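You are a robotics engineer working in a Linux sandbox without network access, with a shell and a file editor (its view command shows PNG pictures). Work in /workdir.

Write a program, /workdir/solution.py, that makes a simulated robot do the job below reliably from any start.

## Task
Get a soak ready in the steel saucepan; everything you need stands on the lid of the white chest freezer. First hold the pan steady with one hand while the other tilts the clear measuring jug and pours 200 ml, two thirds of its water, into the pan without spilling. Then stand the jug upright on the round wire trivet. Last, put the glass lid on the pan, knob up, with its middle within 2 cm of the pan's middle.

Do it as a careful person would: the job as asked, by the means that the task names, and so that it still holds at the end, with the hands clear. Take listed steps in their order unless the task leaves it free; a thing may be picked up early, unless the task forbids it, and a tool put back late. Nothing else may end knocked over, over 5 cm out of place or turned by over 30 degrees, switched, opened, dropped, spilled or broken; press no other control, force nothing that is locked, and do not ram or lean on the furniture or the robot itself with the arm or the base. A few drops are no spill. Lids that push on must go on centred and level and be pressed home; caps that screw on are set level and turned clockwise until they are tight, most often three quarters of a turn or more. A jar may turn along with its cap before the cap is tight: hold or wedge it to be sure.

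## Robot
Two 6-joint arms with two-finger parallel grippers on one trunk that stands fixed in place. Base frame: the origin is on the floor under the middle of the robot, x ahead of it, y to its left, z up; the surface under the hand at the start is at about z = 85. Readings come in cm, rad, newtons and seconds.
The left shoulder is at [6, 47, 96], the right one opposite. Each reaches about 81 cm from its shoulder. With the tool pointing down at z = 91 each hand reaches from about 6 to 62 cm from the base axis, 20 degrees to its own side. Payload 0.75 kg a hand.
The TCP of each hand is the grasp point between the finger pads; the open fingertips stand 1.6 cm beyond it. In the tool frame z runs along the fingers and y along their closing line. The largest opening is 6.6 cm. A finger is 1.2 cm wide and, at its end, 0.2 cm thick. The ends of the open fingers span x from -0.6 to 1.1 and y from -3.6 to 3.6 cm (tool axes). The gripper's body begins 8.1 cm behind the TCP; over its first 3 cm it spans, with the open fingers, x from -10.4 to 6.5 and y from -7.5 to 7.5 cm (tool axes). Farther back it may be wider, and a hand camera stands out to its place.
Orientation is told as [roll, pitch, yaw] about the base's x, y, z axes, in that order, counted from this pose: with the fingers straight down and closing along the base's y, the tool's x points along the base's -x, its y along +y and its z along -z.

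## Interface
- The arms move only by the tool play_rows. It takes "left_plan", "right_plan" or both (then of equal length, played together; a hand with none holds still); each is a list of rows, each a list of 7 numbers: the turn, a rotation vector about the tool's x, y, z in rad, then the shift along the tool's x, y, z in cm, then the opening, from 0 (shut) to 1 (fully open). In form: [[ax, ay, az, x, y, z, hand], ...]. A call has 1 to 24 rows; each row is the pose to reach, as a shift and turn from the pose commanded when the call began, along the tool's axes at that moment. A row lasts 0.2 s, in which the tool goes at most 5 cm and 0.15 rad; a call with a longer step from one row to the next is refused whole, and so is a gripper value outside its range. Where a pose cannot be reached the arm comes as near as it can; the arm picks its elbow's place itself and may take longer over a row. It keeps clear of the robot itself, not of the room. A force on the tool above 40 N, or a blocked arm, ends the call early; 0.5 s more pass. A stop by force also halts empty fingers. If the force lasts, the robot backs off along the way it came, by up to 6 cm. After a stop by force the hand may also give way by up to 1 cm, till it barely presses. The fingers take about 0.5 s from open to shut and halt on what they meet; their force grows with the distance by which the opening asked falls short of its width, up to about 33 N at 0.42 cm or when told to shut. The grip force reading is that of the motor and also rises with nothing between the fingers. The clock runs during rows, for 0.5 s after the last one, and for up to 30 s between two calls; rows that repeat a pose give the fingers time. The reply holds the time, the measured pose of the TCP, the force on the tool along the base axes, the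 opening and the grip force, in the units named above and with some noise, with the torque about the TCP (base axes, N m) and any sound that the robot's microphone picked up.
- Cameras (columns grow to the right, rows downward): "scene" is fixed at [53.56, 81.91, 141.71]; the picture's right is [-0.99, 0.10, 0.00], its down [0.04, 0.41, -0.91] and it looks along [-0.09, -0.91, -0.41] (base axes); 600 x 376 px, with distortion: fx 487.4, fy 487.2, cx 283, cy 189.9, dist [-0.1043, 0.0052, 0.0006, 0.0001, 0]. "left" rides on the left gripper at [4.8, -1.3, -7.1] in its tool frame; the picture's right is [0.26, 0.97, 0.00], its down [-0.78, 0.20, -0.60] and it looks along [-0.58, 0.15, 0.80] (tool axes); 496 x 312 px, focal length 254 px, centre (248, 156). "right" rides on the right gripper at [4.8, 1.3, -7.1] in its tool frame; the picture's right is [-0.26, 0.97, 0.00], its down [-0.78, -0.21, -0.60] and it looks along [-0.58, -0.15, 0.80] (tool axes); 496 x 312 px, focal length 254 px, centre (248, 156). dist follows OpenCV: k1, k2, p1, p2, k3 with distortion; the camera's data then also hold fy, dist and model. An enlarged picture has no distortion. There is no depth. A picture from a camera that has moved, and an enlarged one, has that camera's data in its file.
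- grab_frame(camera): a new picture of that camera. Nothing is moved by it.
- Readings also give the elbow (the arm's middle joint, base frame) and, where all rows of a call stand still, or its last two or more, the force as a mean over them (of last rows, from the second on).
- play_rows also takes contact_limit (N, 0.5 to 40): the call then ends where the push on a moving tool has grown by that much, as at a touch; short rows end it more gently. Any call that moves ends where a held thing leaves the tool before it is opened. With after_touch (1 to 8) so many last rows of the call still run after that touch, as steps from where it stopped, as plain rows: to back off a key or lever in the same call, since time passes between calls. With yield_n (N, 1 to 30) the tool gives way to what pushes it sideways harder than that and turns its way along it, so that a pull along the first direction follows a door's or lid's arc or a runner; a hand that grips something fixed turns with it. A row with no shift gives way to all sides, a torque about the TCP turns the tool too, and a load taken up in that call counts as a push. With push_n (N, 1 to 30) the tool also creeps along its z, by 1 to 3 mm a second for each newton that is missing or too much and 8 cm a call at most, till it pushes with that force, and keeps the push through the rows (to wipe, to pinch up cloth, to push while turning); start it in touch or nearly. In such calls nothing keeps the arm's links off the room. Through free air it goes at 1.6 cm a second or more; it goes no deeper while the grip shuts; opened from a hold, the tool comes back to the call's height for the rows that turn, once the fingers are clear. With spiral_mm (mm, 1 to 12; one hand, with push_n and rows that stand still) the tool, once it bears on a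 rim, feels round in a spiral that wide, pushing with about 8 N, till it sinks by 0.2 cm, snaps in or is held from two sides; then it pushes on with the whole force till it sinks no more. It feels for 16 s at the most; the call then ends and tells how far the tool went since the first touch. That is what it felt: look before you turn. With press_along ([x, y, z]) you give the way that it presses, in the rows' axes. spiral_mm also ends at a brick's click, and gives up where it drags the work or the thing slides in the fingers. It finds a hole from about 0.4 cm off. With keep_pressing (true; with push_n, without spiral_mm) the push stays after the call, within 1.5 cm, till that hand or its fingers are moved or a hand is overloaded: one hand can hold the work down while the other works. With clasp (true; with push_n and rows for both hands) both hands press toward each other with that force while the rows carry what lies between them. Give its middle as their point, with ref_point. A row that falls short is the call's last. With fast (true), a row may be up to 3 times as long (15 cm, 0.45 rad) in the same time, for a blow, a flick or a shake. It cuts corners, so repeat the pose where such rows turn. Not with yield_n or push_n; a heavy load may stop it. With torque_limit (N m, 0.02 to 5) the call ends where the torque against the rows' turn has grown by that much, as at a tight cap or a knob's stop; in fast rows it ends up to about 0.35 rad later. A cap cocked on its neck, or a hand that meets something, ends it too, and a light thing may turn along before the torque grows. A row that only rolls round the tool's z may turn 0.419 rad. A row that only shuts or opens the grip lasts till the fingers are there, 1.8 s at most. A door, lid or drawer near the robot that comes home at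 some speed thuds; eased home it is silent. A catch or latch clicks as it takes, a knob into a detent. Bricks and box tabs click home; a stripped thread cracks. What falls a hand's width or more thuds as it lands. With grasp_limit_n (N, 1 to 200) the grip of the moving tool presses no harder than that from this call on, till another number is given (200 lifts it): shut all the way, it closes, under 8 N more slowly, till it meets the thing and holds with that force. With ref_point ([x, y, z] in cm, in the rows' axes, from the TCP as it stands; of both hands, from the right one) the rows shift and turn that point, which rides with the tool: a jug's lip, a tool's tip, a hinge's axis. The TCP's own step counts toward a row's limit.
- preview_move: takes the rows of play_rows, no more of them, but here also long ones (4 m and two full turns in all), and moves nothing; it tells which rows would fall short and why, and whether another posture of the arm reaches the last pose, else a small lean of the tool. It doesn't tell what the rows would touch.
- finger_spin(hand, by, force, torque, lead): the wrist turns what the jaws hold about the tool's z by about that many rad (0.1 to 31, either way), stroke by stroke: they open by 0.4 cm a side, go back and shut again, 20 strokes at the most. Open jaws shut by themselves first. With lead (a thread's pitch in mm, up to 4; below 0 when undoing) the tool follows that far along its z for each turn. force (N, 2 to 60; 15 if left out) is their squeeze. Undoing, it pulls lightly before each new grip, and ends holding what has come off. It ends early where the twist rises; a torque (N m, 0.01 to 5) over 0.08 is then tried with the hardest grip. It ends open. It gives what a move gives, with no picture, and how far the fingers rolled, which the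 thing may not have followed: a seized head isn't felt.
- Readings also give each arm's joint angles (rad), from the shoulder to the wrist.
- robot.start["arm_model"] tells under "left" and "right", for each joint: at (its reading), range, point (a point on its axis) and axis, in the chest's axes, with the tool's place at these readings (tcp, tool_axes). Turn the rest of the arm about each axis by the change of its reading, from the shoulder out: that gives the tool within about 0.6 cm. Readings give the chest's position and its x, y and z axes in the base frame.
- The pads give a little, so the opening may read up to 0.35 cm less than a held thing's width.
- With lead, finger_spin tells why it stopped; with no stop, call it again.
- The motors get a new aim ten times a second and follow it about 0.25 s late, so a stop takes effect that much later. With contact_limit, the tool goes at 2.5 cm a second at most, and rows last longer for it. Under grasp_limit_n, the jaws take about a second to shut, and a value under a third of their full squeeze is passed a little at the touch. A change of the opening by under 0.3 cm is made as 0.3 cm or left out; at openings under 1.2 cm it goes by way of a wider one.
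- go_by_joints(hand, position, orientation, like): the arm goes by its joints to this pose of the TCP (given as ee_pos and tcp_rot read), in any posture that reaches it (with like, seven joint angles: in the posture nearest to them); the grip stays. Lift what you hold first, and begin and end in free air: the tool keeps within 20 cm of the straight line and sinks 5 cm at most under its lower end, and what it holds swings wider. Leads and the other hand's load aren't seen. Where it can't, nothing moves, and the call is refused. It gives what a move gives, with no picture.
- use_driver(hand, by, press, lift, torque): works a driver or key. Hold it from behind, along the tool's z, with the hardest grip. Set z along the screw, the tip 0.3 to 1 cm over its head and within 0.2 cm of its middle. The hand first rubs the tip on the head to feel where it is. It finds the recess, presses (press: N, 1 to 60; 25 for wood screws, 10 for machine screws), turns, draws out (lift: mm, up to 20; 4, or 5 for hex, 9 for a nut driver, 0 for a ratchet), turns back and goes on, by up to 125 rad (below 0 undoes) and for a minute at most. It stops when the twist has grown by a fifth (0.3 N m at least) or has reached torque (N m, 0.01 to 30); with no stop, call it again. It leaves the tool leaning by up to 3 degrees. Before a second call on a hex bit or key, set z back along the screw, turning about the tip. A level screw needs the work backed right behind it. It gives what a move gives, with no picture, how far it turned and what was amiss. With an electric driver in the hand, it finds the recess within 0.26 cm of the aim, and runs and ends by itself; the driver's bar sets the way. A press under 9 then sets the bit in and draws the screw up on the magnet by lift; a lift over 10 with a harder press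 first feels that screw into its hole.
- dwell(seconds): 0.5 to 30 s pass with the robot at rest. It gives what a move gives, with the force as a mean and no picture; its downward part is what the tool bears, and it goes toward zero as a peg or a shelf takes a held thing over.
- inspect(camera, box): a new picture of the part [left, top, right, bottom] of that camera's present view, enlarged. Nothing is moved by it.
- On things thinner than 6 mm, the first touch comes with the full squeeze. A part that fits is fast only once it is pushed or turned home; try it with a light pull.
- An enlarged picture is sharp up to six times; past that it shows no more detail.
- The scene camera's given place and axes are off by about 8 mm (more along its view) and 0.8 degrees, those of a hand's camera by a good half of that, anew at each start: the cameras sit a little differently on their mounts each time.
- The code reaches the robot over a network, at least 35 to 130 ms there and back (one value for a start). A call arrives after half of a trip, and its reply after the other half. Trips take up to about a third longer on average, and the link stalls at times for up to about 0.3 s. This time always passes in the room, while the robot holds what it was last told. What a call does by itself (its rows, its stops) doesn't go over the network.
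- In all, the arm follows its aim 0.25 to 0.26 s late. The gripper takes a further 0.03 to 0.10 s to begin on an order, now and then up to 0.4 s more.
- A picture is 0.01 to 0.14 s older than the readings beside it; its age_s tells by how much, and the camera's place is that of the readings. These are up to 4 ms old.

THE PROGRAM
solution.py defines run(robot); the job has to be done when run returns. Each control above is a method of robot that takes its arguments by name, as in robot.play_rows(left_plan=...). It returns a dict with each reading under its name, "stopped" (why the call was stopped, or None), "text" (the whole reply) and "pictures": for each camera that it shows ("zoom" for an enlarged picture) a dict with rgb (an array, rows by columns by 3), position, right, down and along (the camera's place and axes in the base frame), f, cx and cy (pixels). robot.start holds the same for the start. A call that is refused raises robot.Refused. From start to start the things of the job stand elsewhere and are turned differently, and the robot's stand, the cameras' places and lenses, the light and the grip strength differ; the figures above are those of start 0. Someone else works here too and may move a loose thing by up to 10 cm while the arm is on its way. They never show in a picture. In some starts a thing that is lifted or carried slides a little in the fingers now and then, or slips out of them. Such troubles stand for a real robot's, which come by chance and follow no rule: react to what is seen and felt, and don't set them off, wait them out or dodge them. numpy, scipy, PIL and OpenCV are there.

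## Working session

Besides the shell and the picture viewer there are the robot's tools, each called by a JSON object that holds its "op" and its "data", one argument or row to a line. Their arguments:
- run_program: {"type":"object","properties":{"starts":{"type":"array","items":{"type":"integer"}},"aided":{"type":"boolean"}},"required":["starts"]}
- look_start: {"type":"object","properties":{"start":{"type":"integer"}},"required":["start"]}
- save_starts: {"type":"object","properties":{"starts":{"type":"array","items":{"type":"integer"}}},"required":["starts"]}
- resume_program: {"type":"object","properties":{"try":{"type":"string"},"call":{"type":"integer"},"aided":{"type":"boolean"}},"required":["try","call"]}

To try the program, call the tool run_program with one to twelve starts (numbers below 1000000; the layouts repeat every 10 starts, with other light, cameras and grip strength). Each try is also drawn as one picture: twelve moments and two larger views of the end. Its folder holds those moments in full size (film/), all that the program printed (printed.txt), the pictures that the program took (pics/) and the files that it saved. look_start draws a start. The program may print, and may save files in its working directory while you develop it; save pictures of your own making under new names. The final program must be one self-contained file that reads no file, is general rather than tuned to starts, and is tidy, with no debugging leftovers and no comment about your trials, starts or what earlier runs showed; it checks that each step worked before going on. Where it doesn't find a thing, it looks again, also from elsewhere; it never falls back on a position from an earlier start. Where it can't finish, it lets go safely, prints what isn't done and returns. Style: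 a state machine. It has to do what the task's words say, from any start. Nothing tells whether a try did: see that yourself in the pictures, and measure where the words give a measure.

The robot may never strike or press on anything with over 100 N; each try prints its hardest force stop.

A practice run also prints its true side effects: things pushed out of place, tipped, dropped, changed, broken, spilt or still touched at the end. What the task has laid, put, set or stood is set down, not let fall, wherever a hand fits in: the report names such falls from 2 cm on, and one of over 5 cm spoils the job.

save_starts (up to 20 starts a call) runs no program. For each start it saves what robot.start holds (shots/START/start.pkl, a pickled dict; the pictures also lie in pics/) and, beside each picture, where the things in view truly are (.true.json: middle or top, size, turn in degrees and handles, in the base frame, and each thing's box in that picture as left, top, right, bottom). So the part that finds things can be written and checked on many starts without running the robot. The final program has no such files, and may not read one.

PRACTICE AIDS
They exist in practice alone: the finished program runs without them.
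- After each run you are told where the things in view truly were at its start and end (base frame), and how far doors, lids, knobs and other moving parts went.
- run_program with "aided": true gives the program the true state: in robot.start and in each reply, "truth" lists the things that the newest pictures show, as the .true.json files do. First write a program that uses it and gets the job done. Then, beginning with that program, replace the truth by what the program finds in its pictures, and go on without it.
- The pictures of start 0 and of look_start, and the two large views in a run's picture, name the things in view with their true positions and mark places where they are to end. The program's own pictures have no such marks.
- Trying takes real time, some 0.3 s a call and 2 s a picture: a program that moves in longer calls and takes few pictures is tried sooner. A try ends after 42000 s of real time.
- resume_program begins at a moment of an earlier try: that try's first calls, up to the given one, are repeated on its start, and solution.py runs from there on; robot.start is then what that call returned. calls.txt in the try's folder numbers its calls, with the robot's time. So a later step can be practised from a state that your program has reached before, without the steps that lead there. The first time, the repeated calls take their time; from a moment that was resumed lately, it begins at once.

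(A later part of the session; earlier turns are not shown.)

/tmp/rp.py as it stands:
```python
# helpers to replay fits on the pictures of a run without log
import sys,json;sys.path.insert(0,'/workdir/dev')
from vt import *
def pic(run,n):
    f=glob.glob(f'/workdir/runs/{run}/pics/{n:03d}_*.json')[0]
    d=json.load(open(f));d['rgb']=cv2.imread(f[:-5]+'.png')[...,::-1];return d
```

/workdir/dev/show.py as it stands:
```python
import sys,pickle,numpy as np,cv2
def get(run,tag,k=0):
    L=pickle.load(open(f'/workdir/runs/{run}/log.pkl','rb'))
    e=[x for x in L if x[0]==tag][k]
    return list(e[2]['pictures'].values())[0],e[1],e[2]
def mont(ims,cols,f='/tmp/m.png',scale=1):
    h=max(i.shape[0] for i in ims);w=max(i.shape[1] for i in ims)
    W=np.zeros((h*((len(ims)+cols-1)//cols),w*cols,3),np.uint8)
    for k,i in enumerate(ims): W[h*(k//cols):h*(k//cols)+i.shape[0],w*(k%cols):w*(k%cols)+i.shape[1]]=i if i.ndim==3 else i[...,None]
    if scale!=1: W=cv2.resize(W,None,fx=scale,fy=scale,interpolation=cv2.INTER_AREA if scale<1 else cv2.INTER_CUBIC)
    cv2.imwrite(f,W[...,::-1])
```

{"op": "run_program", "data": {
  "starts": [500,501,502,503,504,505,506,507,508,509]
}}

```text
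start 500: the program ran to its end; ended at 223 s after 205 calls; force stops 0; side effects: none; picture: runs/033_start500/film.png
truly, at the start (base frame, cm): saucepan middle [38.7, 12.2, 89.9], turned 180.0 degrees; measuring jug middle [39.6, -18.0, 92.2], turned -107.0 degrees; wire trivet top [63.0, -10.0, 86.5], turned 145.0 degrees; saucepan lid middle [72.1, 14.0, 87.9], turned -13.0 degrees; chest freezer lid middle [53.8, 10.0, 82.2], turned to -0.0 degrees (shut 0.0, open 80.0)
truly, at the end (base frame, cm): saucepan middle [43.3, 11.2, 89.9], turned 180.0 degrees; measuring jug middle [62.5, -11.4, 93.7], turned -97.0 degrees; wire trivet top [63.0, -10.0, 86.5], turned 145.0 degrees; saucepan lid middle [51.6, 11.8, 96.8], turned -45.0 degrees
truly, parts that move: chest freezer lid turns from 0 (shut) to 80 (open) degrees: -0 at the start, -0 to -0 on the way, -0 at the end
HOLD_PAN: the pan has been moved
Poured 193 ml.
The lid is 0.5 cm from the pan's middle and leans by 3 degrees.
The lid is 0.7 cm from the pan's middle and leans by 4 degrees.
The jug on the trivet holds 107 of its 299 ml.
Done.

start 501: the program ran to its end; ended at 172 s after 165 calls; force stops 0; side effects: none; picture: runs/033_start501/film.png
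truly, at the start (base frame, cm): saucepan middle [38.7, 12.3, 89.9], turned -180.0 degrees; measuring jug middle [34.6, -8.8, 92.2], turned -82.0 degrees; wire trivet top [63.0, -10.0, 86.5], turned 145.0 degrees; saucepan lid middle [70.8, 18.1, 87.9], turned -50.0 degrees; chest freezer lid middle [53.8, 10.0, 82.2], turned to -0.0 degrees (shut 0.0, open 80.0)
truly, at the end (base frame, cm): saucepan middle [38.3, 12.6, 89.9], turned 179.0 degrees; measuring jug middle [62.5, -11.5, 93.7], turned -99.0 degrees; wire trivet top [63.0, -10.0, 86.5], turned 145.0 degrees; saucepan lid middle [46.5, 12.7, 96.6], turned -85.0 degrees
truly, parts that move: chest freezer lid turns from 0 (shut) to 80 (open) degrees: -0 at the start, -0 to -0 on the way, -0 at the end
Poured 178 ml.
Poured 208 ml.
The lid is 0.4 cm from the pan's middle and leans by 2 degrees.
The jug on the trivet holds 92 of its 300 ml.
Done.

start 502: the program ran to its end; ended at 167 s after 164 calls; force stops 0; side effects: none; picture: runs/033_start502/film.png
truly, at the start (base frame, cm): saucepan middle [38.7, 7.2, 89.9], turned 180.0 degrees; measuring jug middle [36.9, -12.6, 92.2], turned -99.0 degrees; wire trivet top [63.0, -15.0, 86.5], turned 145.0 degrees; saucepan lid middle [71.9, 20.4, 87.9], turned -110.0 degrees; chest freezer lid middle [53.8, 5.0, 82.2], turned to -0.0 degrees (shut 0.0, open 80.0)
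truly, at the end (base frame, cm): saucepan middle [38.7, 7.3, 89.9], turned -179.0 degrees; measuring jug middle [62.7, -16.7, 93.7], turned -105.0 degrees; wire trivet top [63.0, -15.0, 86.5], turned 145.0 degrees; saucepan lid middle [47.1, 7.6, 96.6], turned -148.0 degrees
truly, parts that move: chest freezer lid turns from 0 (shut) to 80 (open) degrees: -0 at the start, -0 to -0 on the way, -0 at the end
Poured 156 ml.
Poured 202 ml.
The lid is 0.3 cm from the pan's middle and leans by 1 degrees.
The jug on the trivet holds 96 of its 299 ml.
Done.

start 503: the program ran to its end; ended at 207 s after 190 calls; force stops 0; side effects: none; picture: runs/033_start503/film.png
truly, at the start (base frame, cm): saucepan middle [38.7, 7.2, 89.9], turned 180.0 degrees; measuring jug middle [39.3, -19.7, 92.2], turned 158.0 degrees; wire trivet top [63.0, -15.0, 86.5], turned 145.0 degrees; saucepan lid middle [68.2, 14.4, 87.9], turned -103.0 degrees; chest freezer lid middle [53.8, 5.0, 82.2], turned to -0.0 degrees (shut 0.0, open 80.0)
truly, at the end (base frame, cm): saucepan middle [42.8, 3.3, 89.9], turned -178.0 degrees; measuring jug middle [62.9, -17.0, 93.7], turned -105.0 degrees; wire trivet top [63.0, -15.0, 86.5], turned 145.0 degrees; saucepan lid middle [51.0, 3.7, 96.6], turned -135.0 degrees
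truly, parts that move: chest freezer lid turns from 0 (shut) to 80 (open) degrees: -0 at the start, -0 to -0 on the way, -0 at the end
HOLD_PAN: the pan has been moved
Poured 188 ml.
The lid is 0.9 cm from the pan's middle and leans by 3 degrees.
The jug on the trivet holds 105 of its 296 ml.
Done.

start 504: the program ran to its end; ended at 141 s after 139 calls; force stops 0; side effects: none; picture: runs/033_start504/film.png
truly, at the start (base frame, cm): saucepan middle [38.7, 12.3, 89.9], turned -180.0 degrees; measuring jug middle [35.1, -8.8, 92.2], turned -99.0 degrees; wire trivet top [63.0, -10.0, 86.5], turned 145.0 degrees; saucepan lid middle [67.9, 15.4, 87.9], turned -180.0 degrees; chest freezer lid middle [53.8, 10.0, 82.2], turned to -0.0 degrees (shut 0.0, open 80.0)
truly, at the end (base frame, cm): saucepan middle [38.7, 12.3, 89.9], turned -179.0 degrees; measuring jug middle [62.8, -12.0, 93.7], turned -97.0 degrees; wire trivet top [63.0, -10.0, 86.5], turned 145.0 degrees; saucepan lid middle [47.0, 12.5, 96.5], turned 159.0 degrees
truly, parts that move: chest freezer lid turns from 0 (shut) to 80 (open) degrees: -0 at the start, -0 to -0 on the way, -0 at the end
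Poured 202 ml.
The lid is 0.3 cm from the pan's middle and leans by 1 degrees.
The jug on the trivet holds 98 of its 299 ml.
Done.

start 505: the program ran to its end; ended at 226 s after 200 calls; force stops 0; side effects: none; picture: runs/033_start505/film.png
truly, at the start (base frame, cm): saucepan middle [38.7, 12.3, 89.9], turned -180.0 degrees; measuring jug middle [42.8, -8.0, 92.2], turned 92.0 degrees; wire trivet top [63.0, -10.0, 86.5], turned 145.0 degrees; saucepan lid middle [72.1, 22.9, 87.9], turned 86.0 degrees; chest freezer lid middle [53.8, 10.0, 82.2], turned to -0.0 degrees (shut 0.0, open 80.0)
truly, at the end (base frame, cm): saucepan middle [38.7, 12.5, 89.9], turned -178.0 degrees; measuring jug middle [62.6, -12.0, 93.7], turned -102.0 degrees; wire trivet top [63.0, -10.0, 86.5], turned 145.0 degrees; saucepan lid middle [47.0, 12.9, 96.6], turned 35.0 degrees
truly, parts that move: chest freezer lid turns from 0 (shut) to 80 (open) degrees: -0 at the start, -0 to -0 on the way, -0 at the end
Poured 191 ml.
The lid is 0.5 cm from the pan's middle and leans by 2 degrees.
The jug on the trivet holds 108 of its 299 ml.
Done.

start 506: the program ran to its end; ended at 148 s after 144 calls; force stops 0; side effects: none; picture: runs/033_start506/film.png
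truly, at the start (base frame, cm): saucepan middle [38.7, 2.2, 89.9], turned 180.0 degrees; measuring jug middle [37.6, -20.7, 92.2], turned -106.0 degrees; wire trivet top [63.0, -20.0, 86.5], turned 145.0 degrees; saucepan lid middle [70.4, 11.5, 87.9], turned -55.0 degrees; chest freezer lid middle [53.8, 0.0, 82.2], turned to -0.0 degrees (shut 0.0, open 80.0)
truly, at the end (base frame, cm): saucepan middle [38.5, 2.8, 89.9], turned -179.0 degrees; measuring jug middle [62.4, -21.2, 93.7], turned -107.0 degrees; wire trivet top [63.0, -20.0, 86.5], turned 145.0 degrees; saucepan lid middle [46.8, 3.1, 96.6], turned -87.0 degrees
truly, parts that move: chest freezer lid turns from 0 (shut) to 80 (open) degrees: -0 at the start, -0 to -0 on the way, -0 at the end
Poured 186 ml.
The lid is 0.6 cm from the pan's middle and leans by 2 degrees.
The jug on the trivet holds 111 of its 298 ml.
Done.

start 507: the program ran to its end; ended at 160 s after 156 calls; force stops 0; side effects: none; picture: runs/033_start507/film.png
truly, at the start (base frame, cm): saucepan middle [38.7, 12.2, 89.9], turned 180.0 degrees; measuring jug middle [41.1, -16.8, 92.2], turned -67.0 degrees; wire trivet top [63.0, -10.0, 86.5], turned 145.0 degrees; saucepan lid middle [70.0, 26.1, 87.9], turned -54.0 degrees; chest freezer lid middle [53.8, 10.0, 82.2], turned to -0.0 degrees (shut 0.0, open 80.0)
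truly, at the end (base frame, cm): saucepan middle [38.7, 12.4, 89.9], turned -180.0 degrees; measuring jug middle [62.5, -11.0, 93.7], turned -99.0 degrees; wire trivet top [63.0, -10.0, 86.5], turned 145.0 degrees; saucepan lid middle [47.0, 12.6, 96.6], turned -93.0 degrees
truly, parts that move: chest freezer lid turns from 0 (shut) to 80 (open) degrees: -0 at the start, -0 to -0 on the way, -0 at the end
Poured 190 ml.
The lid is 0.4 cm from the pan's middle and leans by 1 degrees.
The jug on the trivet holds 110 of its 301 ml.
Done.

start 508: the program ran to its end; ended at 194 s after 180 calls; force stops 0; side effects: none; picture: runs/033_start508/film.png
truly, at the start (base frame, cm): saucepan middle [38.7, 12.2, 89.9], turned 180.0 degrees; measuring jug middle [37.4, -13.0, 92.2], turned 168.0 degrees; wire trivet top [63.0, -10.0, 86.5], turned 145.0 degrees; saucepan lid middle [69.0, 27.0, 87.9], turned 75.0 degrees; chest freezer lid middle [53.8, 10.0, 82.2], turned to -0.0 degrees (shut 0.0, open 80.0)
truly, at the end (base frame, cm): saucepan middle [38.6, 12.3, 89.9], turned -177.0 degrees; measuring jug middle [62.3, -9.4, 93.7], turned -99.0 degrees; wire trivet top [63.0, -10.0, 86.5], turned 145.0 degrees; saucepan lid middle [46.9, 12.8, 96.5], turned 38.0 degrees
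truly, parts that move: chest freezer lid turns from 0 (shut) to 80 (open) degrees: -0 at the start, -0 to -0 on the way, -0 at the end
Poured 214 ml.
The lid is 0.3 cm from the pan's middle and leans by 1 degrees.
The jug on the trivet holds 89 of its 301 ml.
Done.

start 509: the program ran to its end; ended at 159 s after 154 calls; force stops 0; side effects: none; picture: runs/033_start509/film.png
truly, at the start (base frame, cm): saucepan middle [38.7, 7.3, 89.9], turned -180.0 degrees; measuring jug middle [39.5, -12.1, 92.2], turned -156.0 degrees; wire trivet top [63.0, -15.0, 86.5], turned 145.0 degrees; saucepan lid middle [69.4, 17.8, 87.9], turned -26.0 degrees; chest freezer lid middle [53.8, 5.0, 82.2], turned to -0.0 degrees (shut 0.0, open 80.0)
truly, at the end (base frame, cm): saucepan middle [38.7, 7.3, 89.9], turned -180.0 degrees; measuring jug middle [62.3, -17.1, 93.7], turned -102.0 degrees; wire trivet top [63.0, -15.0, 86.5], turned 145.0 degrees; saucepan lid middle [47.0, 7.4, 96.6], turned -72.0 degrees
truly, parts that move: chest freezer lid turns from 0 (shut) to 80 (open) degrees: -0 at the start, -0 to -0 on the way, -0 at the end
Poured 203 ml.
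The lid is 0.3 cm from the pan's middle and leans by 2 degrees.
The jug on the trivet holds 98 of its 299 ml.
Done.
```

```bash
cd /workdir; md5sum solution.py /tmp/sol_v6.py; ls runs | grep ^03[3-9]; ls runs/033_start500 runs/033_start500/film; ls runs/033_start500/pics | tail -8; cat /tmp/fin.py; cat /tmp/mv.py
```

```text
abc0010f991a92f433ff809ad1d43552  solution.py
abc0010f991a92f433ff809ad1d43552  /tmp/sol_v6.py
033_start500
033_start501
033_start502
033_start503
033_start504
033_start505
033_start506
033_start507
033_start508
033_start509
runs/033_start500:
calls.txt
film
film.png
pics
printed.txt
solution.py

runs/033_start500/film:
00_0s.png
01_12s.png
02_28s.png
03_44s.png
04_64s.png
05_83s.png
06_100s.png
07_118s.png
08_141s.png
09_167s.png
10_197s.png
11_223s.png
232_right.json
232_right.png
233_right.json
233_right.png
235_zoom.json
235_zoom.png
236_zoom.json
236_zoom.png
# water in the jug in the first and the last frame of each try's film
exec(open('/tmp/rp.py').read())
ims=[]
def up(run,f,place,k=4):
    d=pic(run,3);im=cv2.imread(f)[...,::-1];s=im.shape[1]/600
    v=View(d);c=v.project(place);r=int(13*v.scale(place))
    M=np.array([[k/s,0,-(c[0]-r)*k+(k/s-1)/2],[0,k/s,-(c[1]-r)*k+(k/s-1)/2]])
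    d=dict(d);d['rgb']=cv2.warpAffine(im,M,(2*r*k,2*r*k),flags=cv2.INTER_CUBIC)
    d['f']*=k;d['fy']*=k;d['cx']=(d['cx']-c[0]+r)*k;d['cy']=(d['cy']-c[1]+r)*k
    return View(d)
for run in sorted(os.path.basename(r) for p in sys.argv[1:] for r in glob.glob('/workdir/runs/'+p)):
    fs=sorted(glob.glob(f'/workdir/runs/{run}/film/*.png'));n=int(run.split('start')[1])
    ty={0:-10,1:-15,2:-20,3:-15,4:-20,5:-15,6:-10,7:-10,8:-20,9:-15}
    v=View(pic(run,3));t=find_round(v,round_trivet,(55,-28),(72,0),[TABLE],spread_of(3,1,.7,.1))[0]
    v=up(run,fs[-1],t.p+8*UP,2)
    g=standing(t.p,bearing('right',t.p)+PLACING_HEADING,t.p[2]+1.5)
    fit=fit_near(v,partial(jug,level=1.7),g,spread_of(2,.5,.7,8),20000)
    lv,cl=water_level(v,fit)
    print(run,'fit',round(fit.score,2),'left',round(volume_at(lv)),'clarity',round(cl,2),'|',' '.join(l[:11] for l in open(f'/workdir/runs/{run}/printed.txt') if l.startswith('Poured')))
    ims.append(cv2.resize(draw(v,partial(jug,level=lv),fit,2),(380,380)))
mont(ims,4)
# mv.py cols scale file...
import sys;sys.path.insert(0,'/workdir/dev')
from show import *
ims=[cv2.imread(f)[...,::-1] for f in sys.argv[3:]]
h=min(i.shape[0] for i in ims)
ims=[cv2.resize(i,None,fx=h/i.shape[0],fy=h/i.shape[0],interpolation=cv2.INTER_AREA) for i in ims]
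mont(ims,int(sys.argv[1]),scale=float(sys.argv[2]))
```

View /workdir/runs/033_start500/film.png

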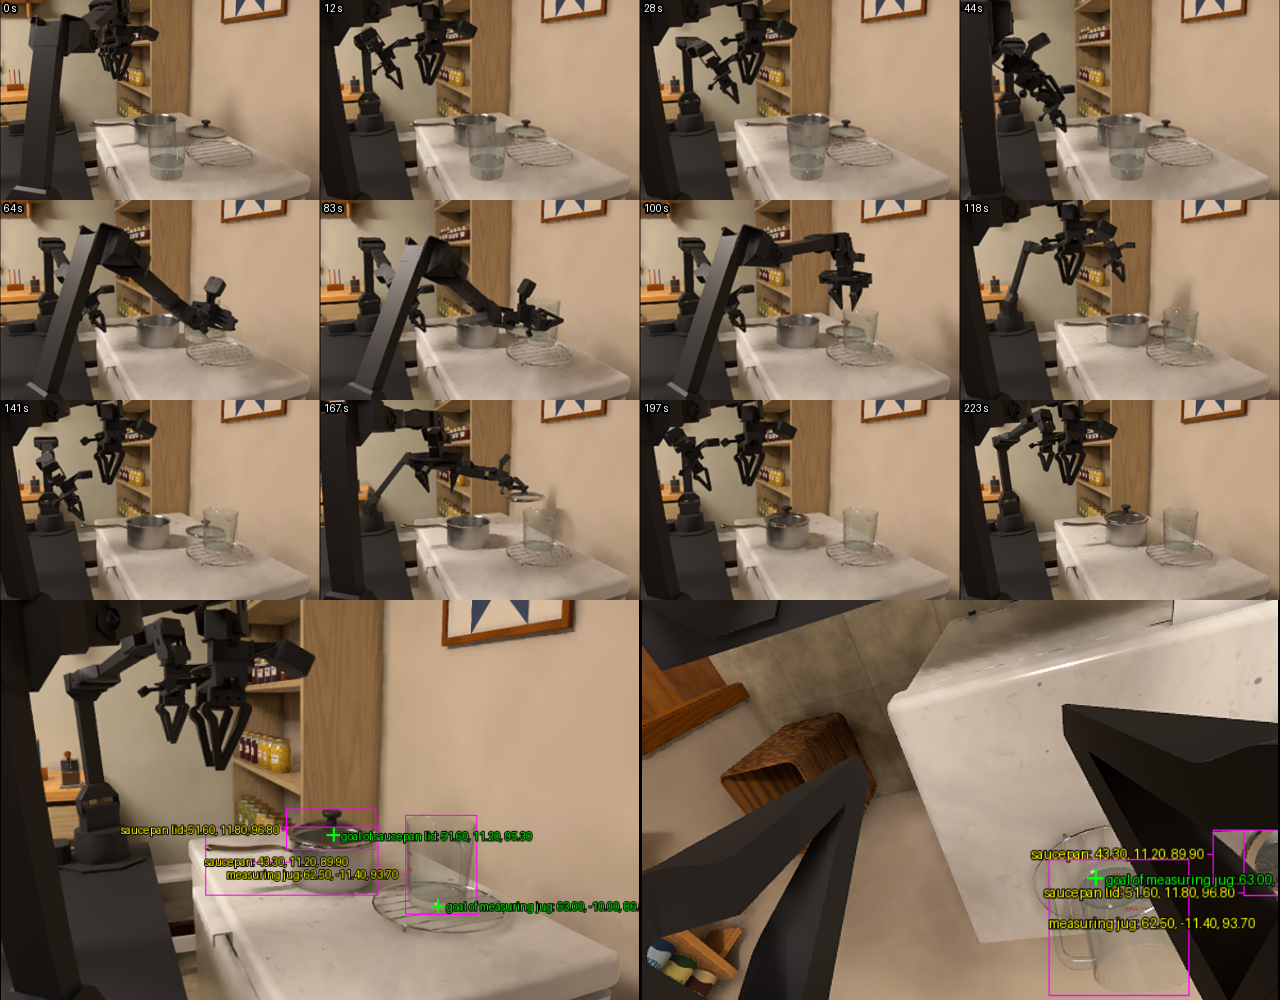

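```bash
cd /workdir; python3 - <<'E'
import cv2,glob,numpy as np
def tile(ims,cols,w,h):
    ims=[cv2.resize(i,(w,h),interpolation=cv2.INTER_AREA) for i in ims]
    while len(ims)%cols: ims.append(np.zeros_like(ims[0]))
    return np.vstack([np.hstack(ims[i:i+cols]) for i in range(0,len(ims),cols)])
J=[];E=[]
for n in range(500,510):
    d=f'runs/033_start{n}'
    z=cv2.imread(sorted(glob.glob(d+'/pics/*_zoom.png'))[-1]);H,W=z.shape[:2]
    z=z[:,W//2-H//2:W//2+H//2].copy();cv2.putText(z,str(n),(8,30),0,1,(0,0,255),2);J.append(z)
    f=cv2.imread(d+'/film.png')[600:,:640].copy();cv2.putText(f,str(n),(8,30),0,1,(0,255,255),2);E.append(f)
cv2.imwrite('/tmp/jugs.png',tile(J,5,380,380));cv2.imwrite('/tmp/ends.png',tile(E,3,600,375))
E
python3 - <<'E'
import math
# true end places as reported: pan 'middle', its turn, lid middle, jug middle, trivet
R={500:((43.3,11.2),180,(51.6,11.8),(62.5,-11.4),(63,-10)),501:((38.3,12.6),179,(46.5,12.7),(62.5,-11.5),(63,-10)),
502:((38.7,7.3),-179,(47.1,7.6),(62.7,-16.7),(63,-15)),503:((42.8,3.3),-178,(51.0,3.7),(62.9,-17.0),(63,-15)),
504:((38.7,12.3),-179,(47.0,12.5),(62.8,-12.0),(63,-10)),505:((38.7,12.5),-178,(47.0,12.9),(62.6,-12.0),(63,-10)),
506:((38.5,2.8),-179,(46.8,3.1),(62.4,-21.2),(63,-20)),507:((38.7,12.4),-180,(47.0,12.6),(62.5,-11.0),(63,-10)),
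508:((38.6,12.3),-177,(46.9,12.8),(62.3,-9.4),(63,-10)),509:((38.7,7.3),-180,(47.0,7.4),(62.3,-17.1),(63,-15))}
for n,(p,a,l,j,t) in R.items():
    c=(p[0]-8.3*math.cos(math.radians(a)),p[1]-8.3*math.sin(math.radians(a)))
    print(n,'lid off %.1f cm'%math.dist(c,l),' jug off trivet middle %.1f cm'%math.dist(j,t))
E
```

```text
500 lid off 0.6 cm  jug off trivet middle 1.5 cm
501 lid off 0.3 cm  jug off trivet middle 1.6 cm
502 lid off 0.2 cm  jug off trivet middle 1.7 cm
503 lid off 0.1 cm  jug off trivet middle 2.0 cm
504 lid off 0.1 cm  jug off trivet middle 2.0 cm
505 lid off 0.1 cm  jug off trivet middle 2.0 cm
506 lid off 0.2 cm  jug off trivet middle 1.3 cm
507 lid off 0.2 cm  jug off trivet middle 1.1 cm
508 lid off 0.1 cm  jug off trivet middle 0.9 cm
509 lid off 0.1 cm  jug off trivet middle 2.2 cm
```

View /tmp/ends.png

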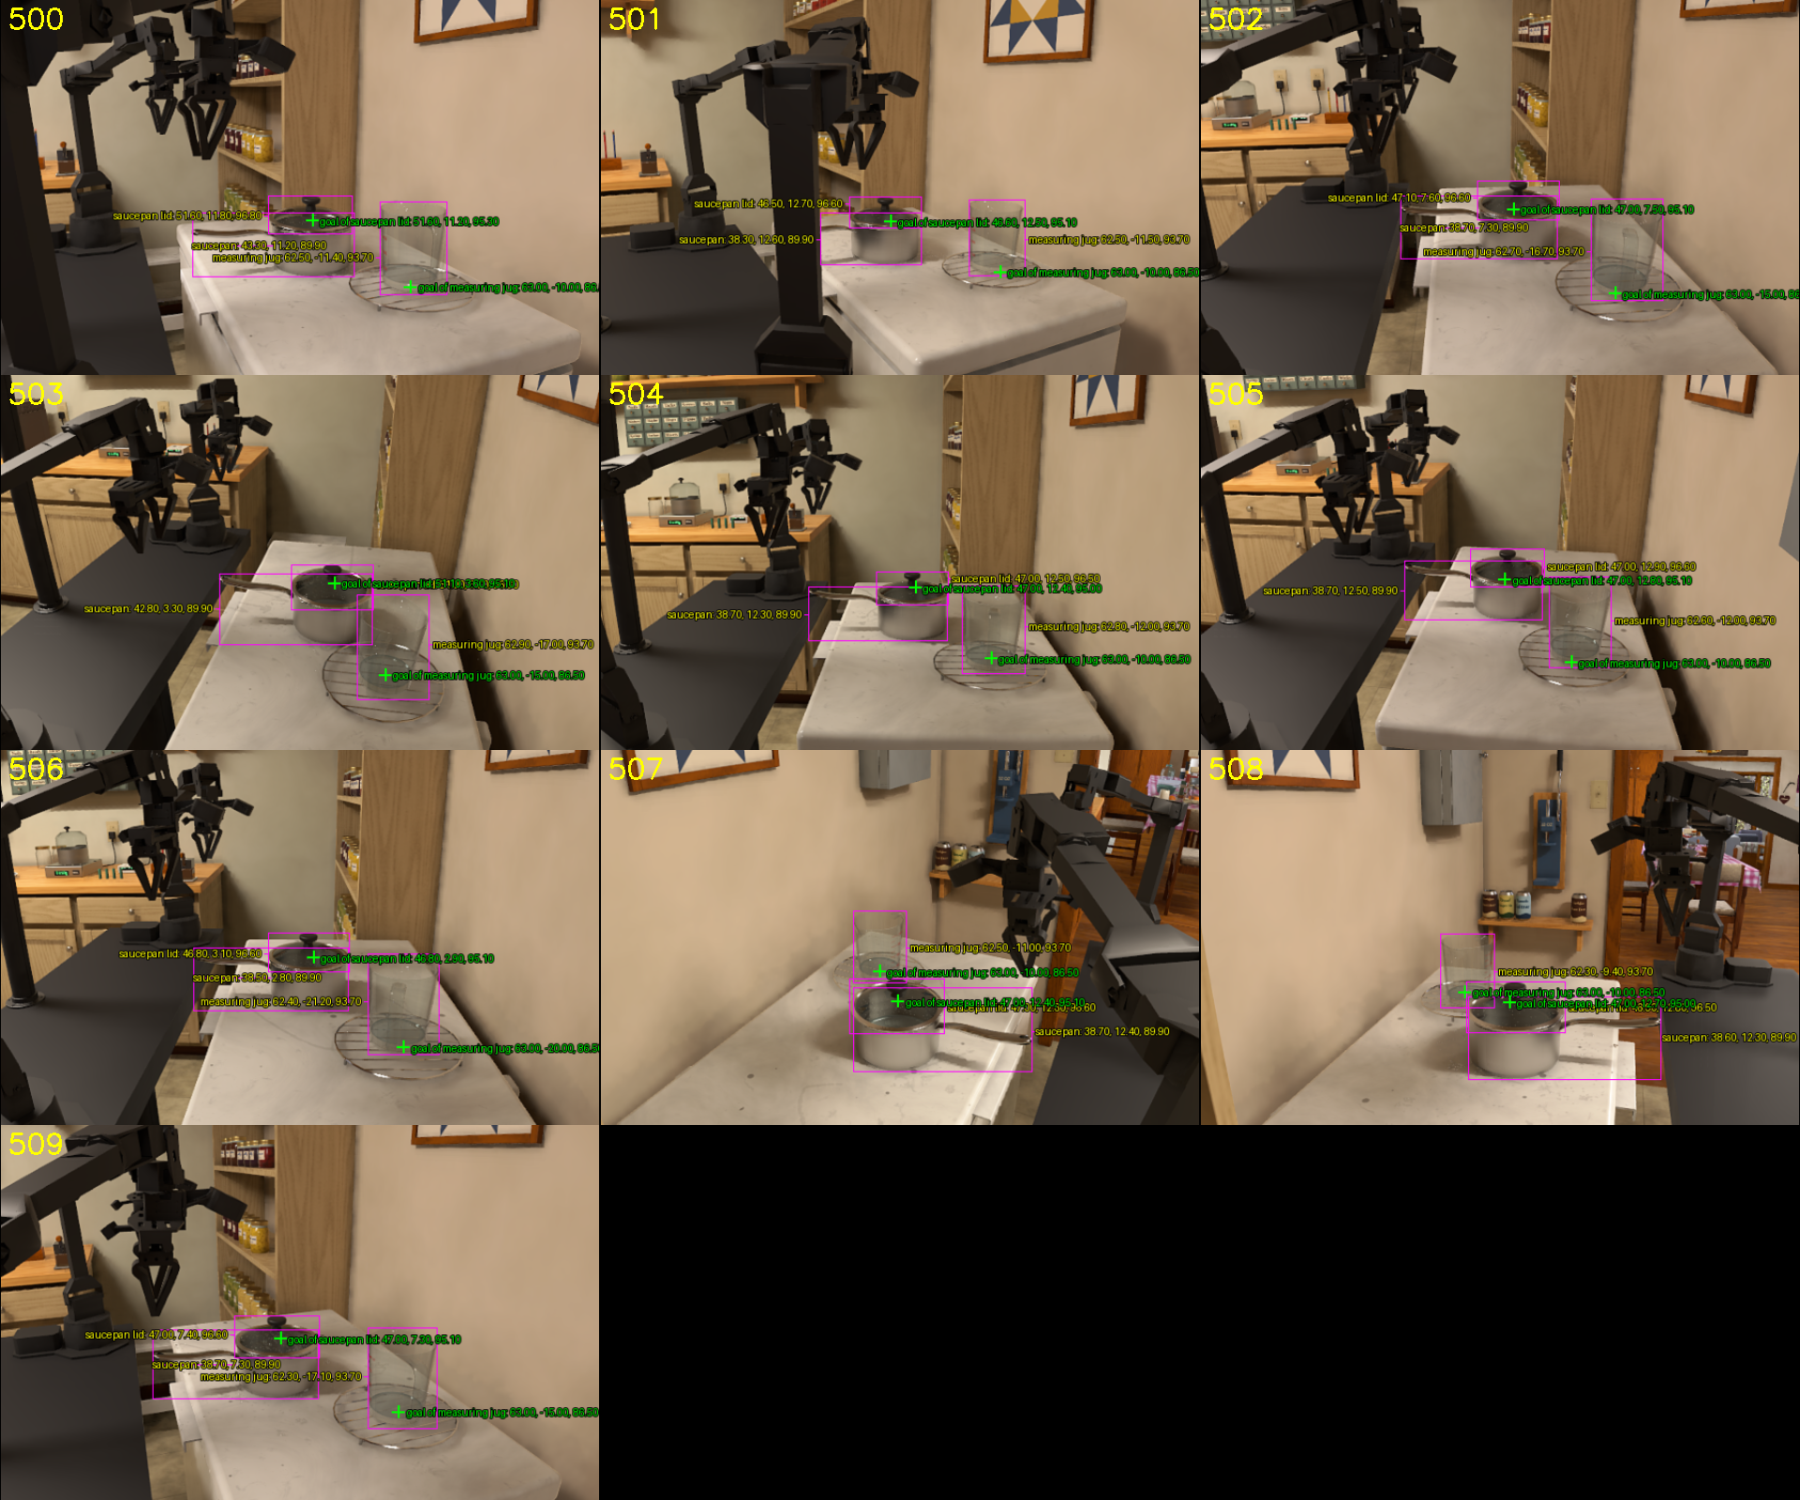

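View /tmp/jugs.png

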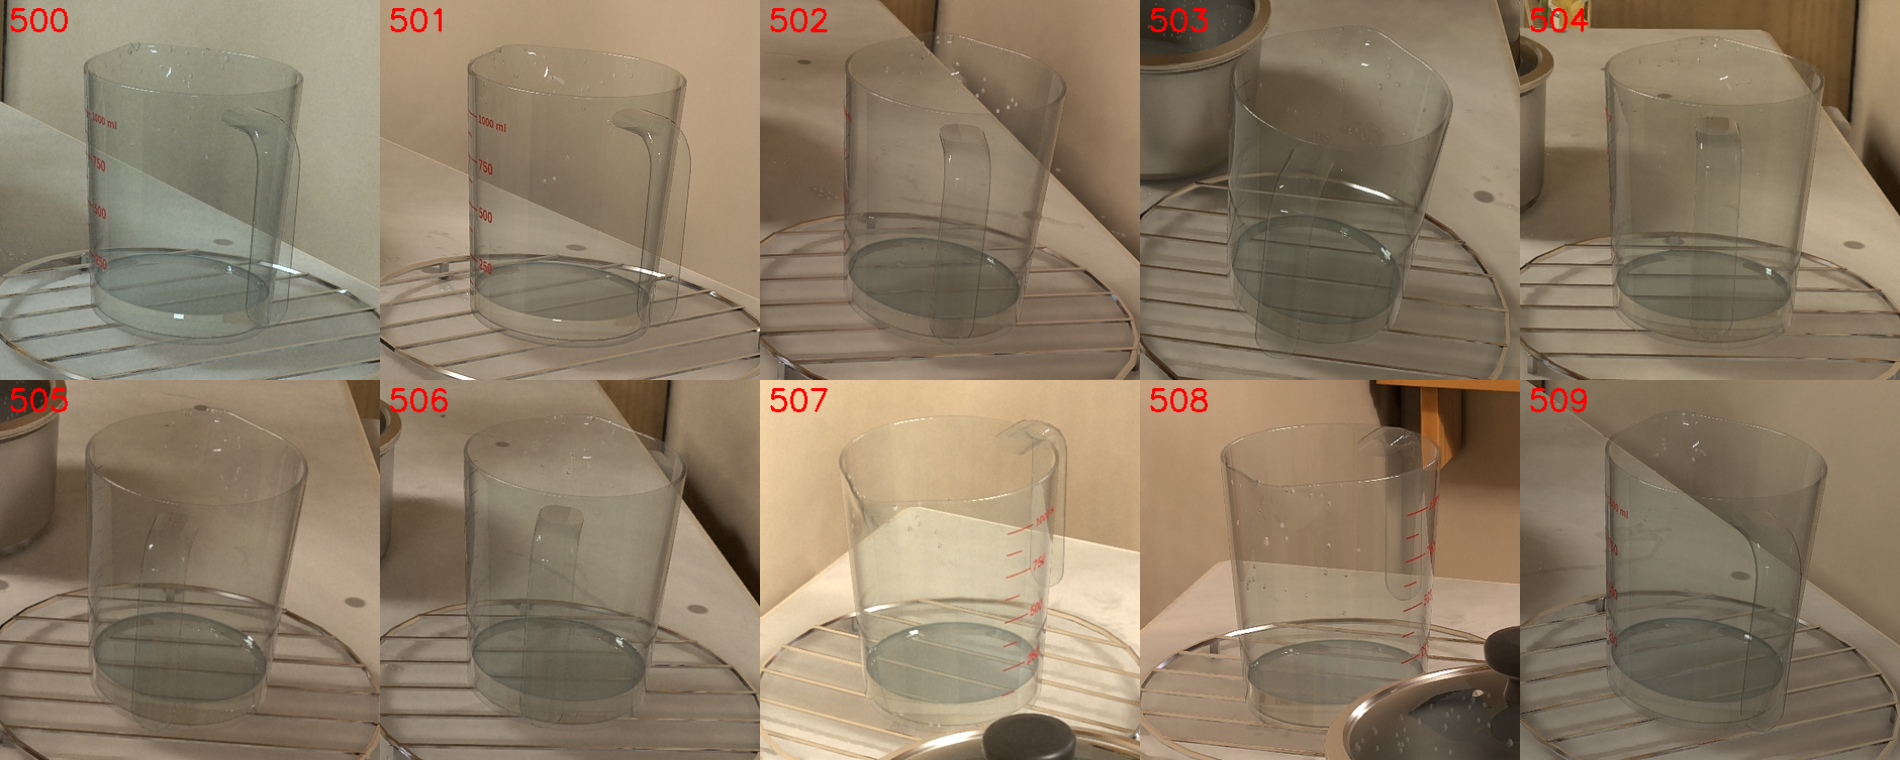

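```bash
cd /workdir; sed -n 55,80p runs/033_start502/calls.txt | cut -c1-200; echo; grep -il "thud\|crack\|slip\|lost\|stopped" runs/033_start5*/calls.txt runs/033_start5*/printed.txt; echo "grep done"; for n in 500 501 502 503 504 505 506 507 508 509; do cmp -s solution.py runs/033_start$n/solution.py && echo -n "same "; done; echo; python3 - <<'E'
import cv2,glob,numpy as np
rows=[]
for n in (501,502,506,507,508):
    f=cv2.imread(f'runs/033_start{n}/film.png')
    r=np.hstack([f[0:200,960:1280],f[200:400,0:1280]]);r=r.copy();cv2.putText(r,str(n),(5,190),0,.8,(0,255,255),2);rows.append(r)
cv2.imwrite('/tmp/pours.png',np.vstack(rows))
E
```

```text
55 49.8 s play_rows
56 49.9 s inspect
57 51.3 s play_rows
58 51.4 s inspect
59 53.2 s play_rows
60 55.4 s play_rows
61 57.9 s play_rows
62 59.9 s play_rows
63 60.9 s dwell
64 61.0 s inspect
65 62.5 s play_rows
66 63.5 s dwell
67 63.6 s inspect
68 65.7 s play_rows
69 65.8 s inspect
70 68.0 s play_rows
71 69.2 s play_rows
72 69.2 s inspect
73 70.9 s play_rows
74 70.9 s inspect
75 72.2 s play_rows
76 72.2 s inspect
77 73.7 s play_rows
78 73.7 s inspect
79 75.6 s play_rows
80 77.7 s play_rows

grep done
same same same same same same same same same same 
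```

View /tmp/pours.png

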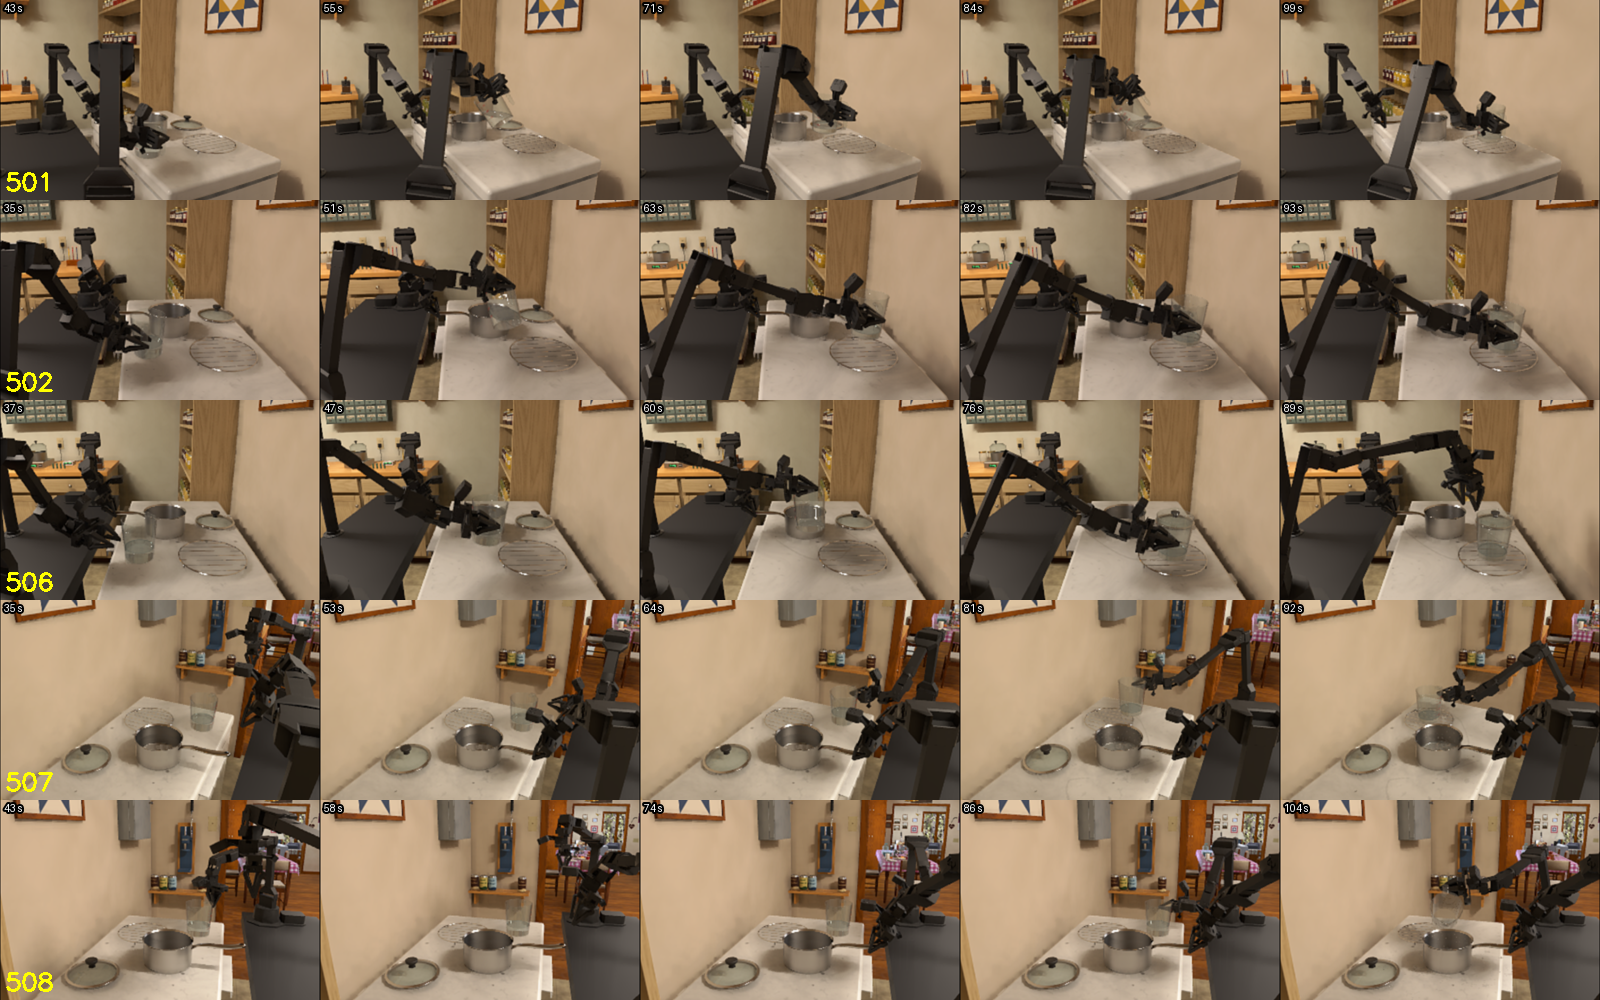

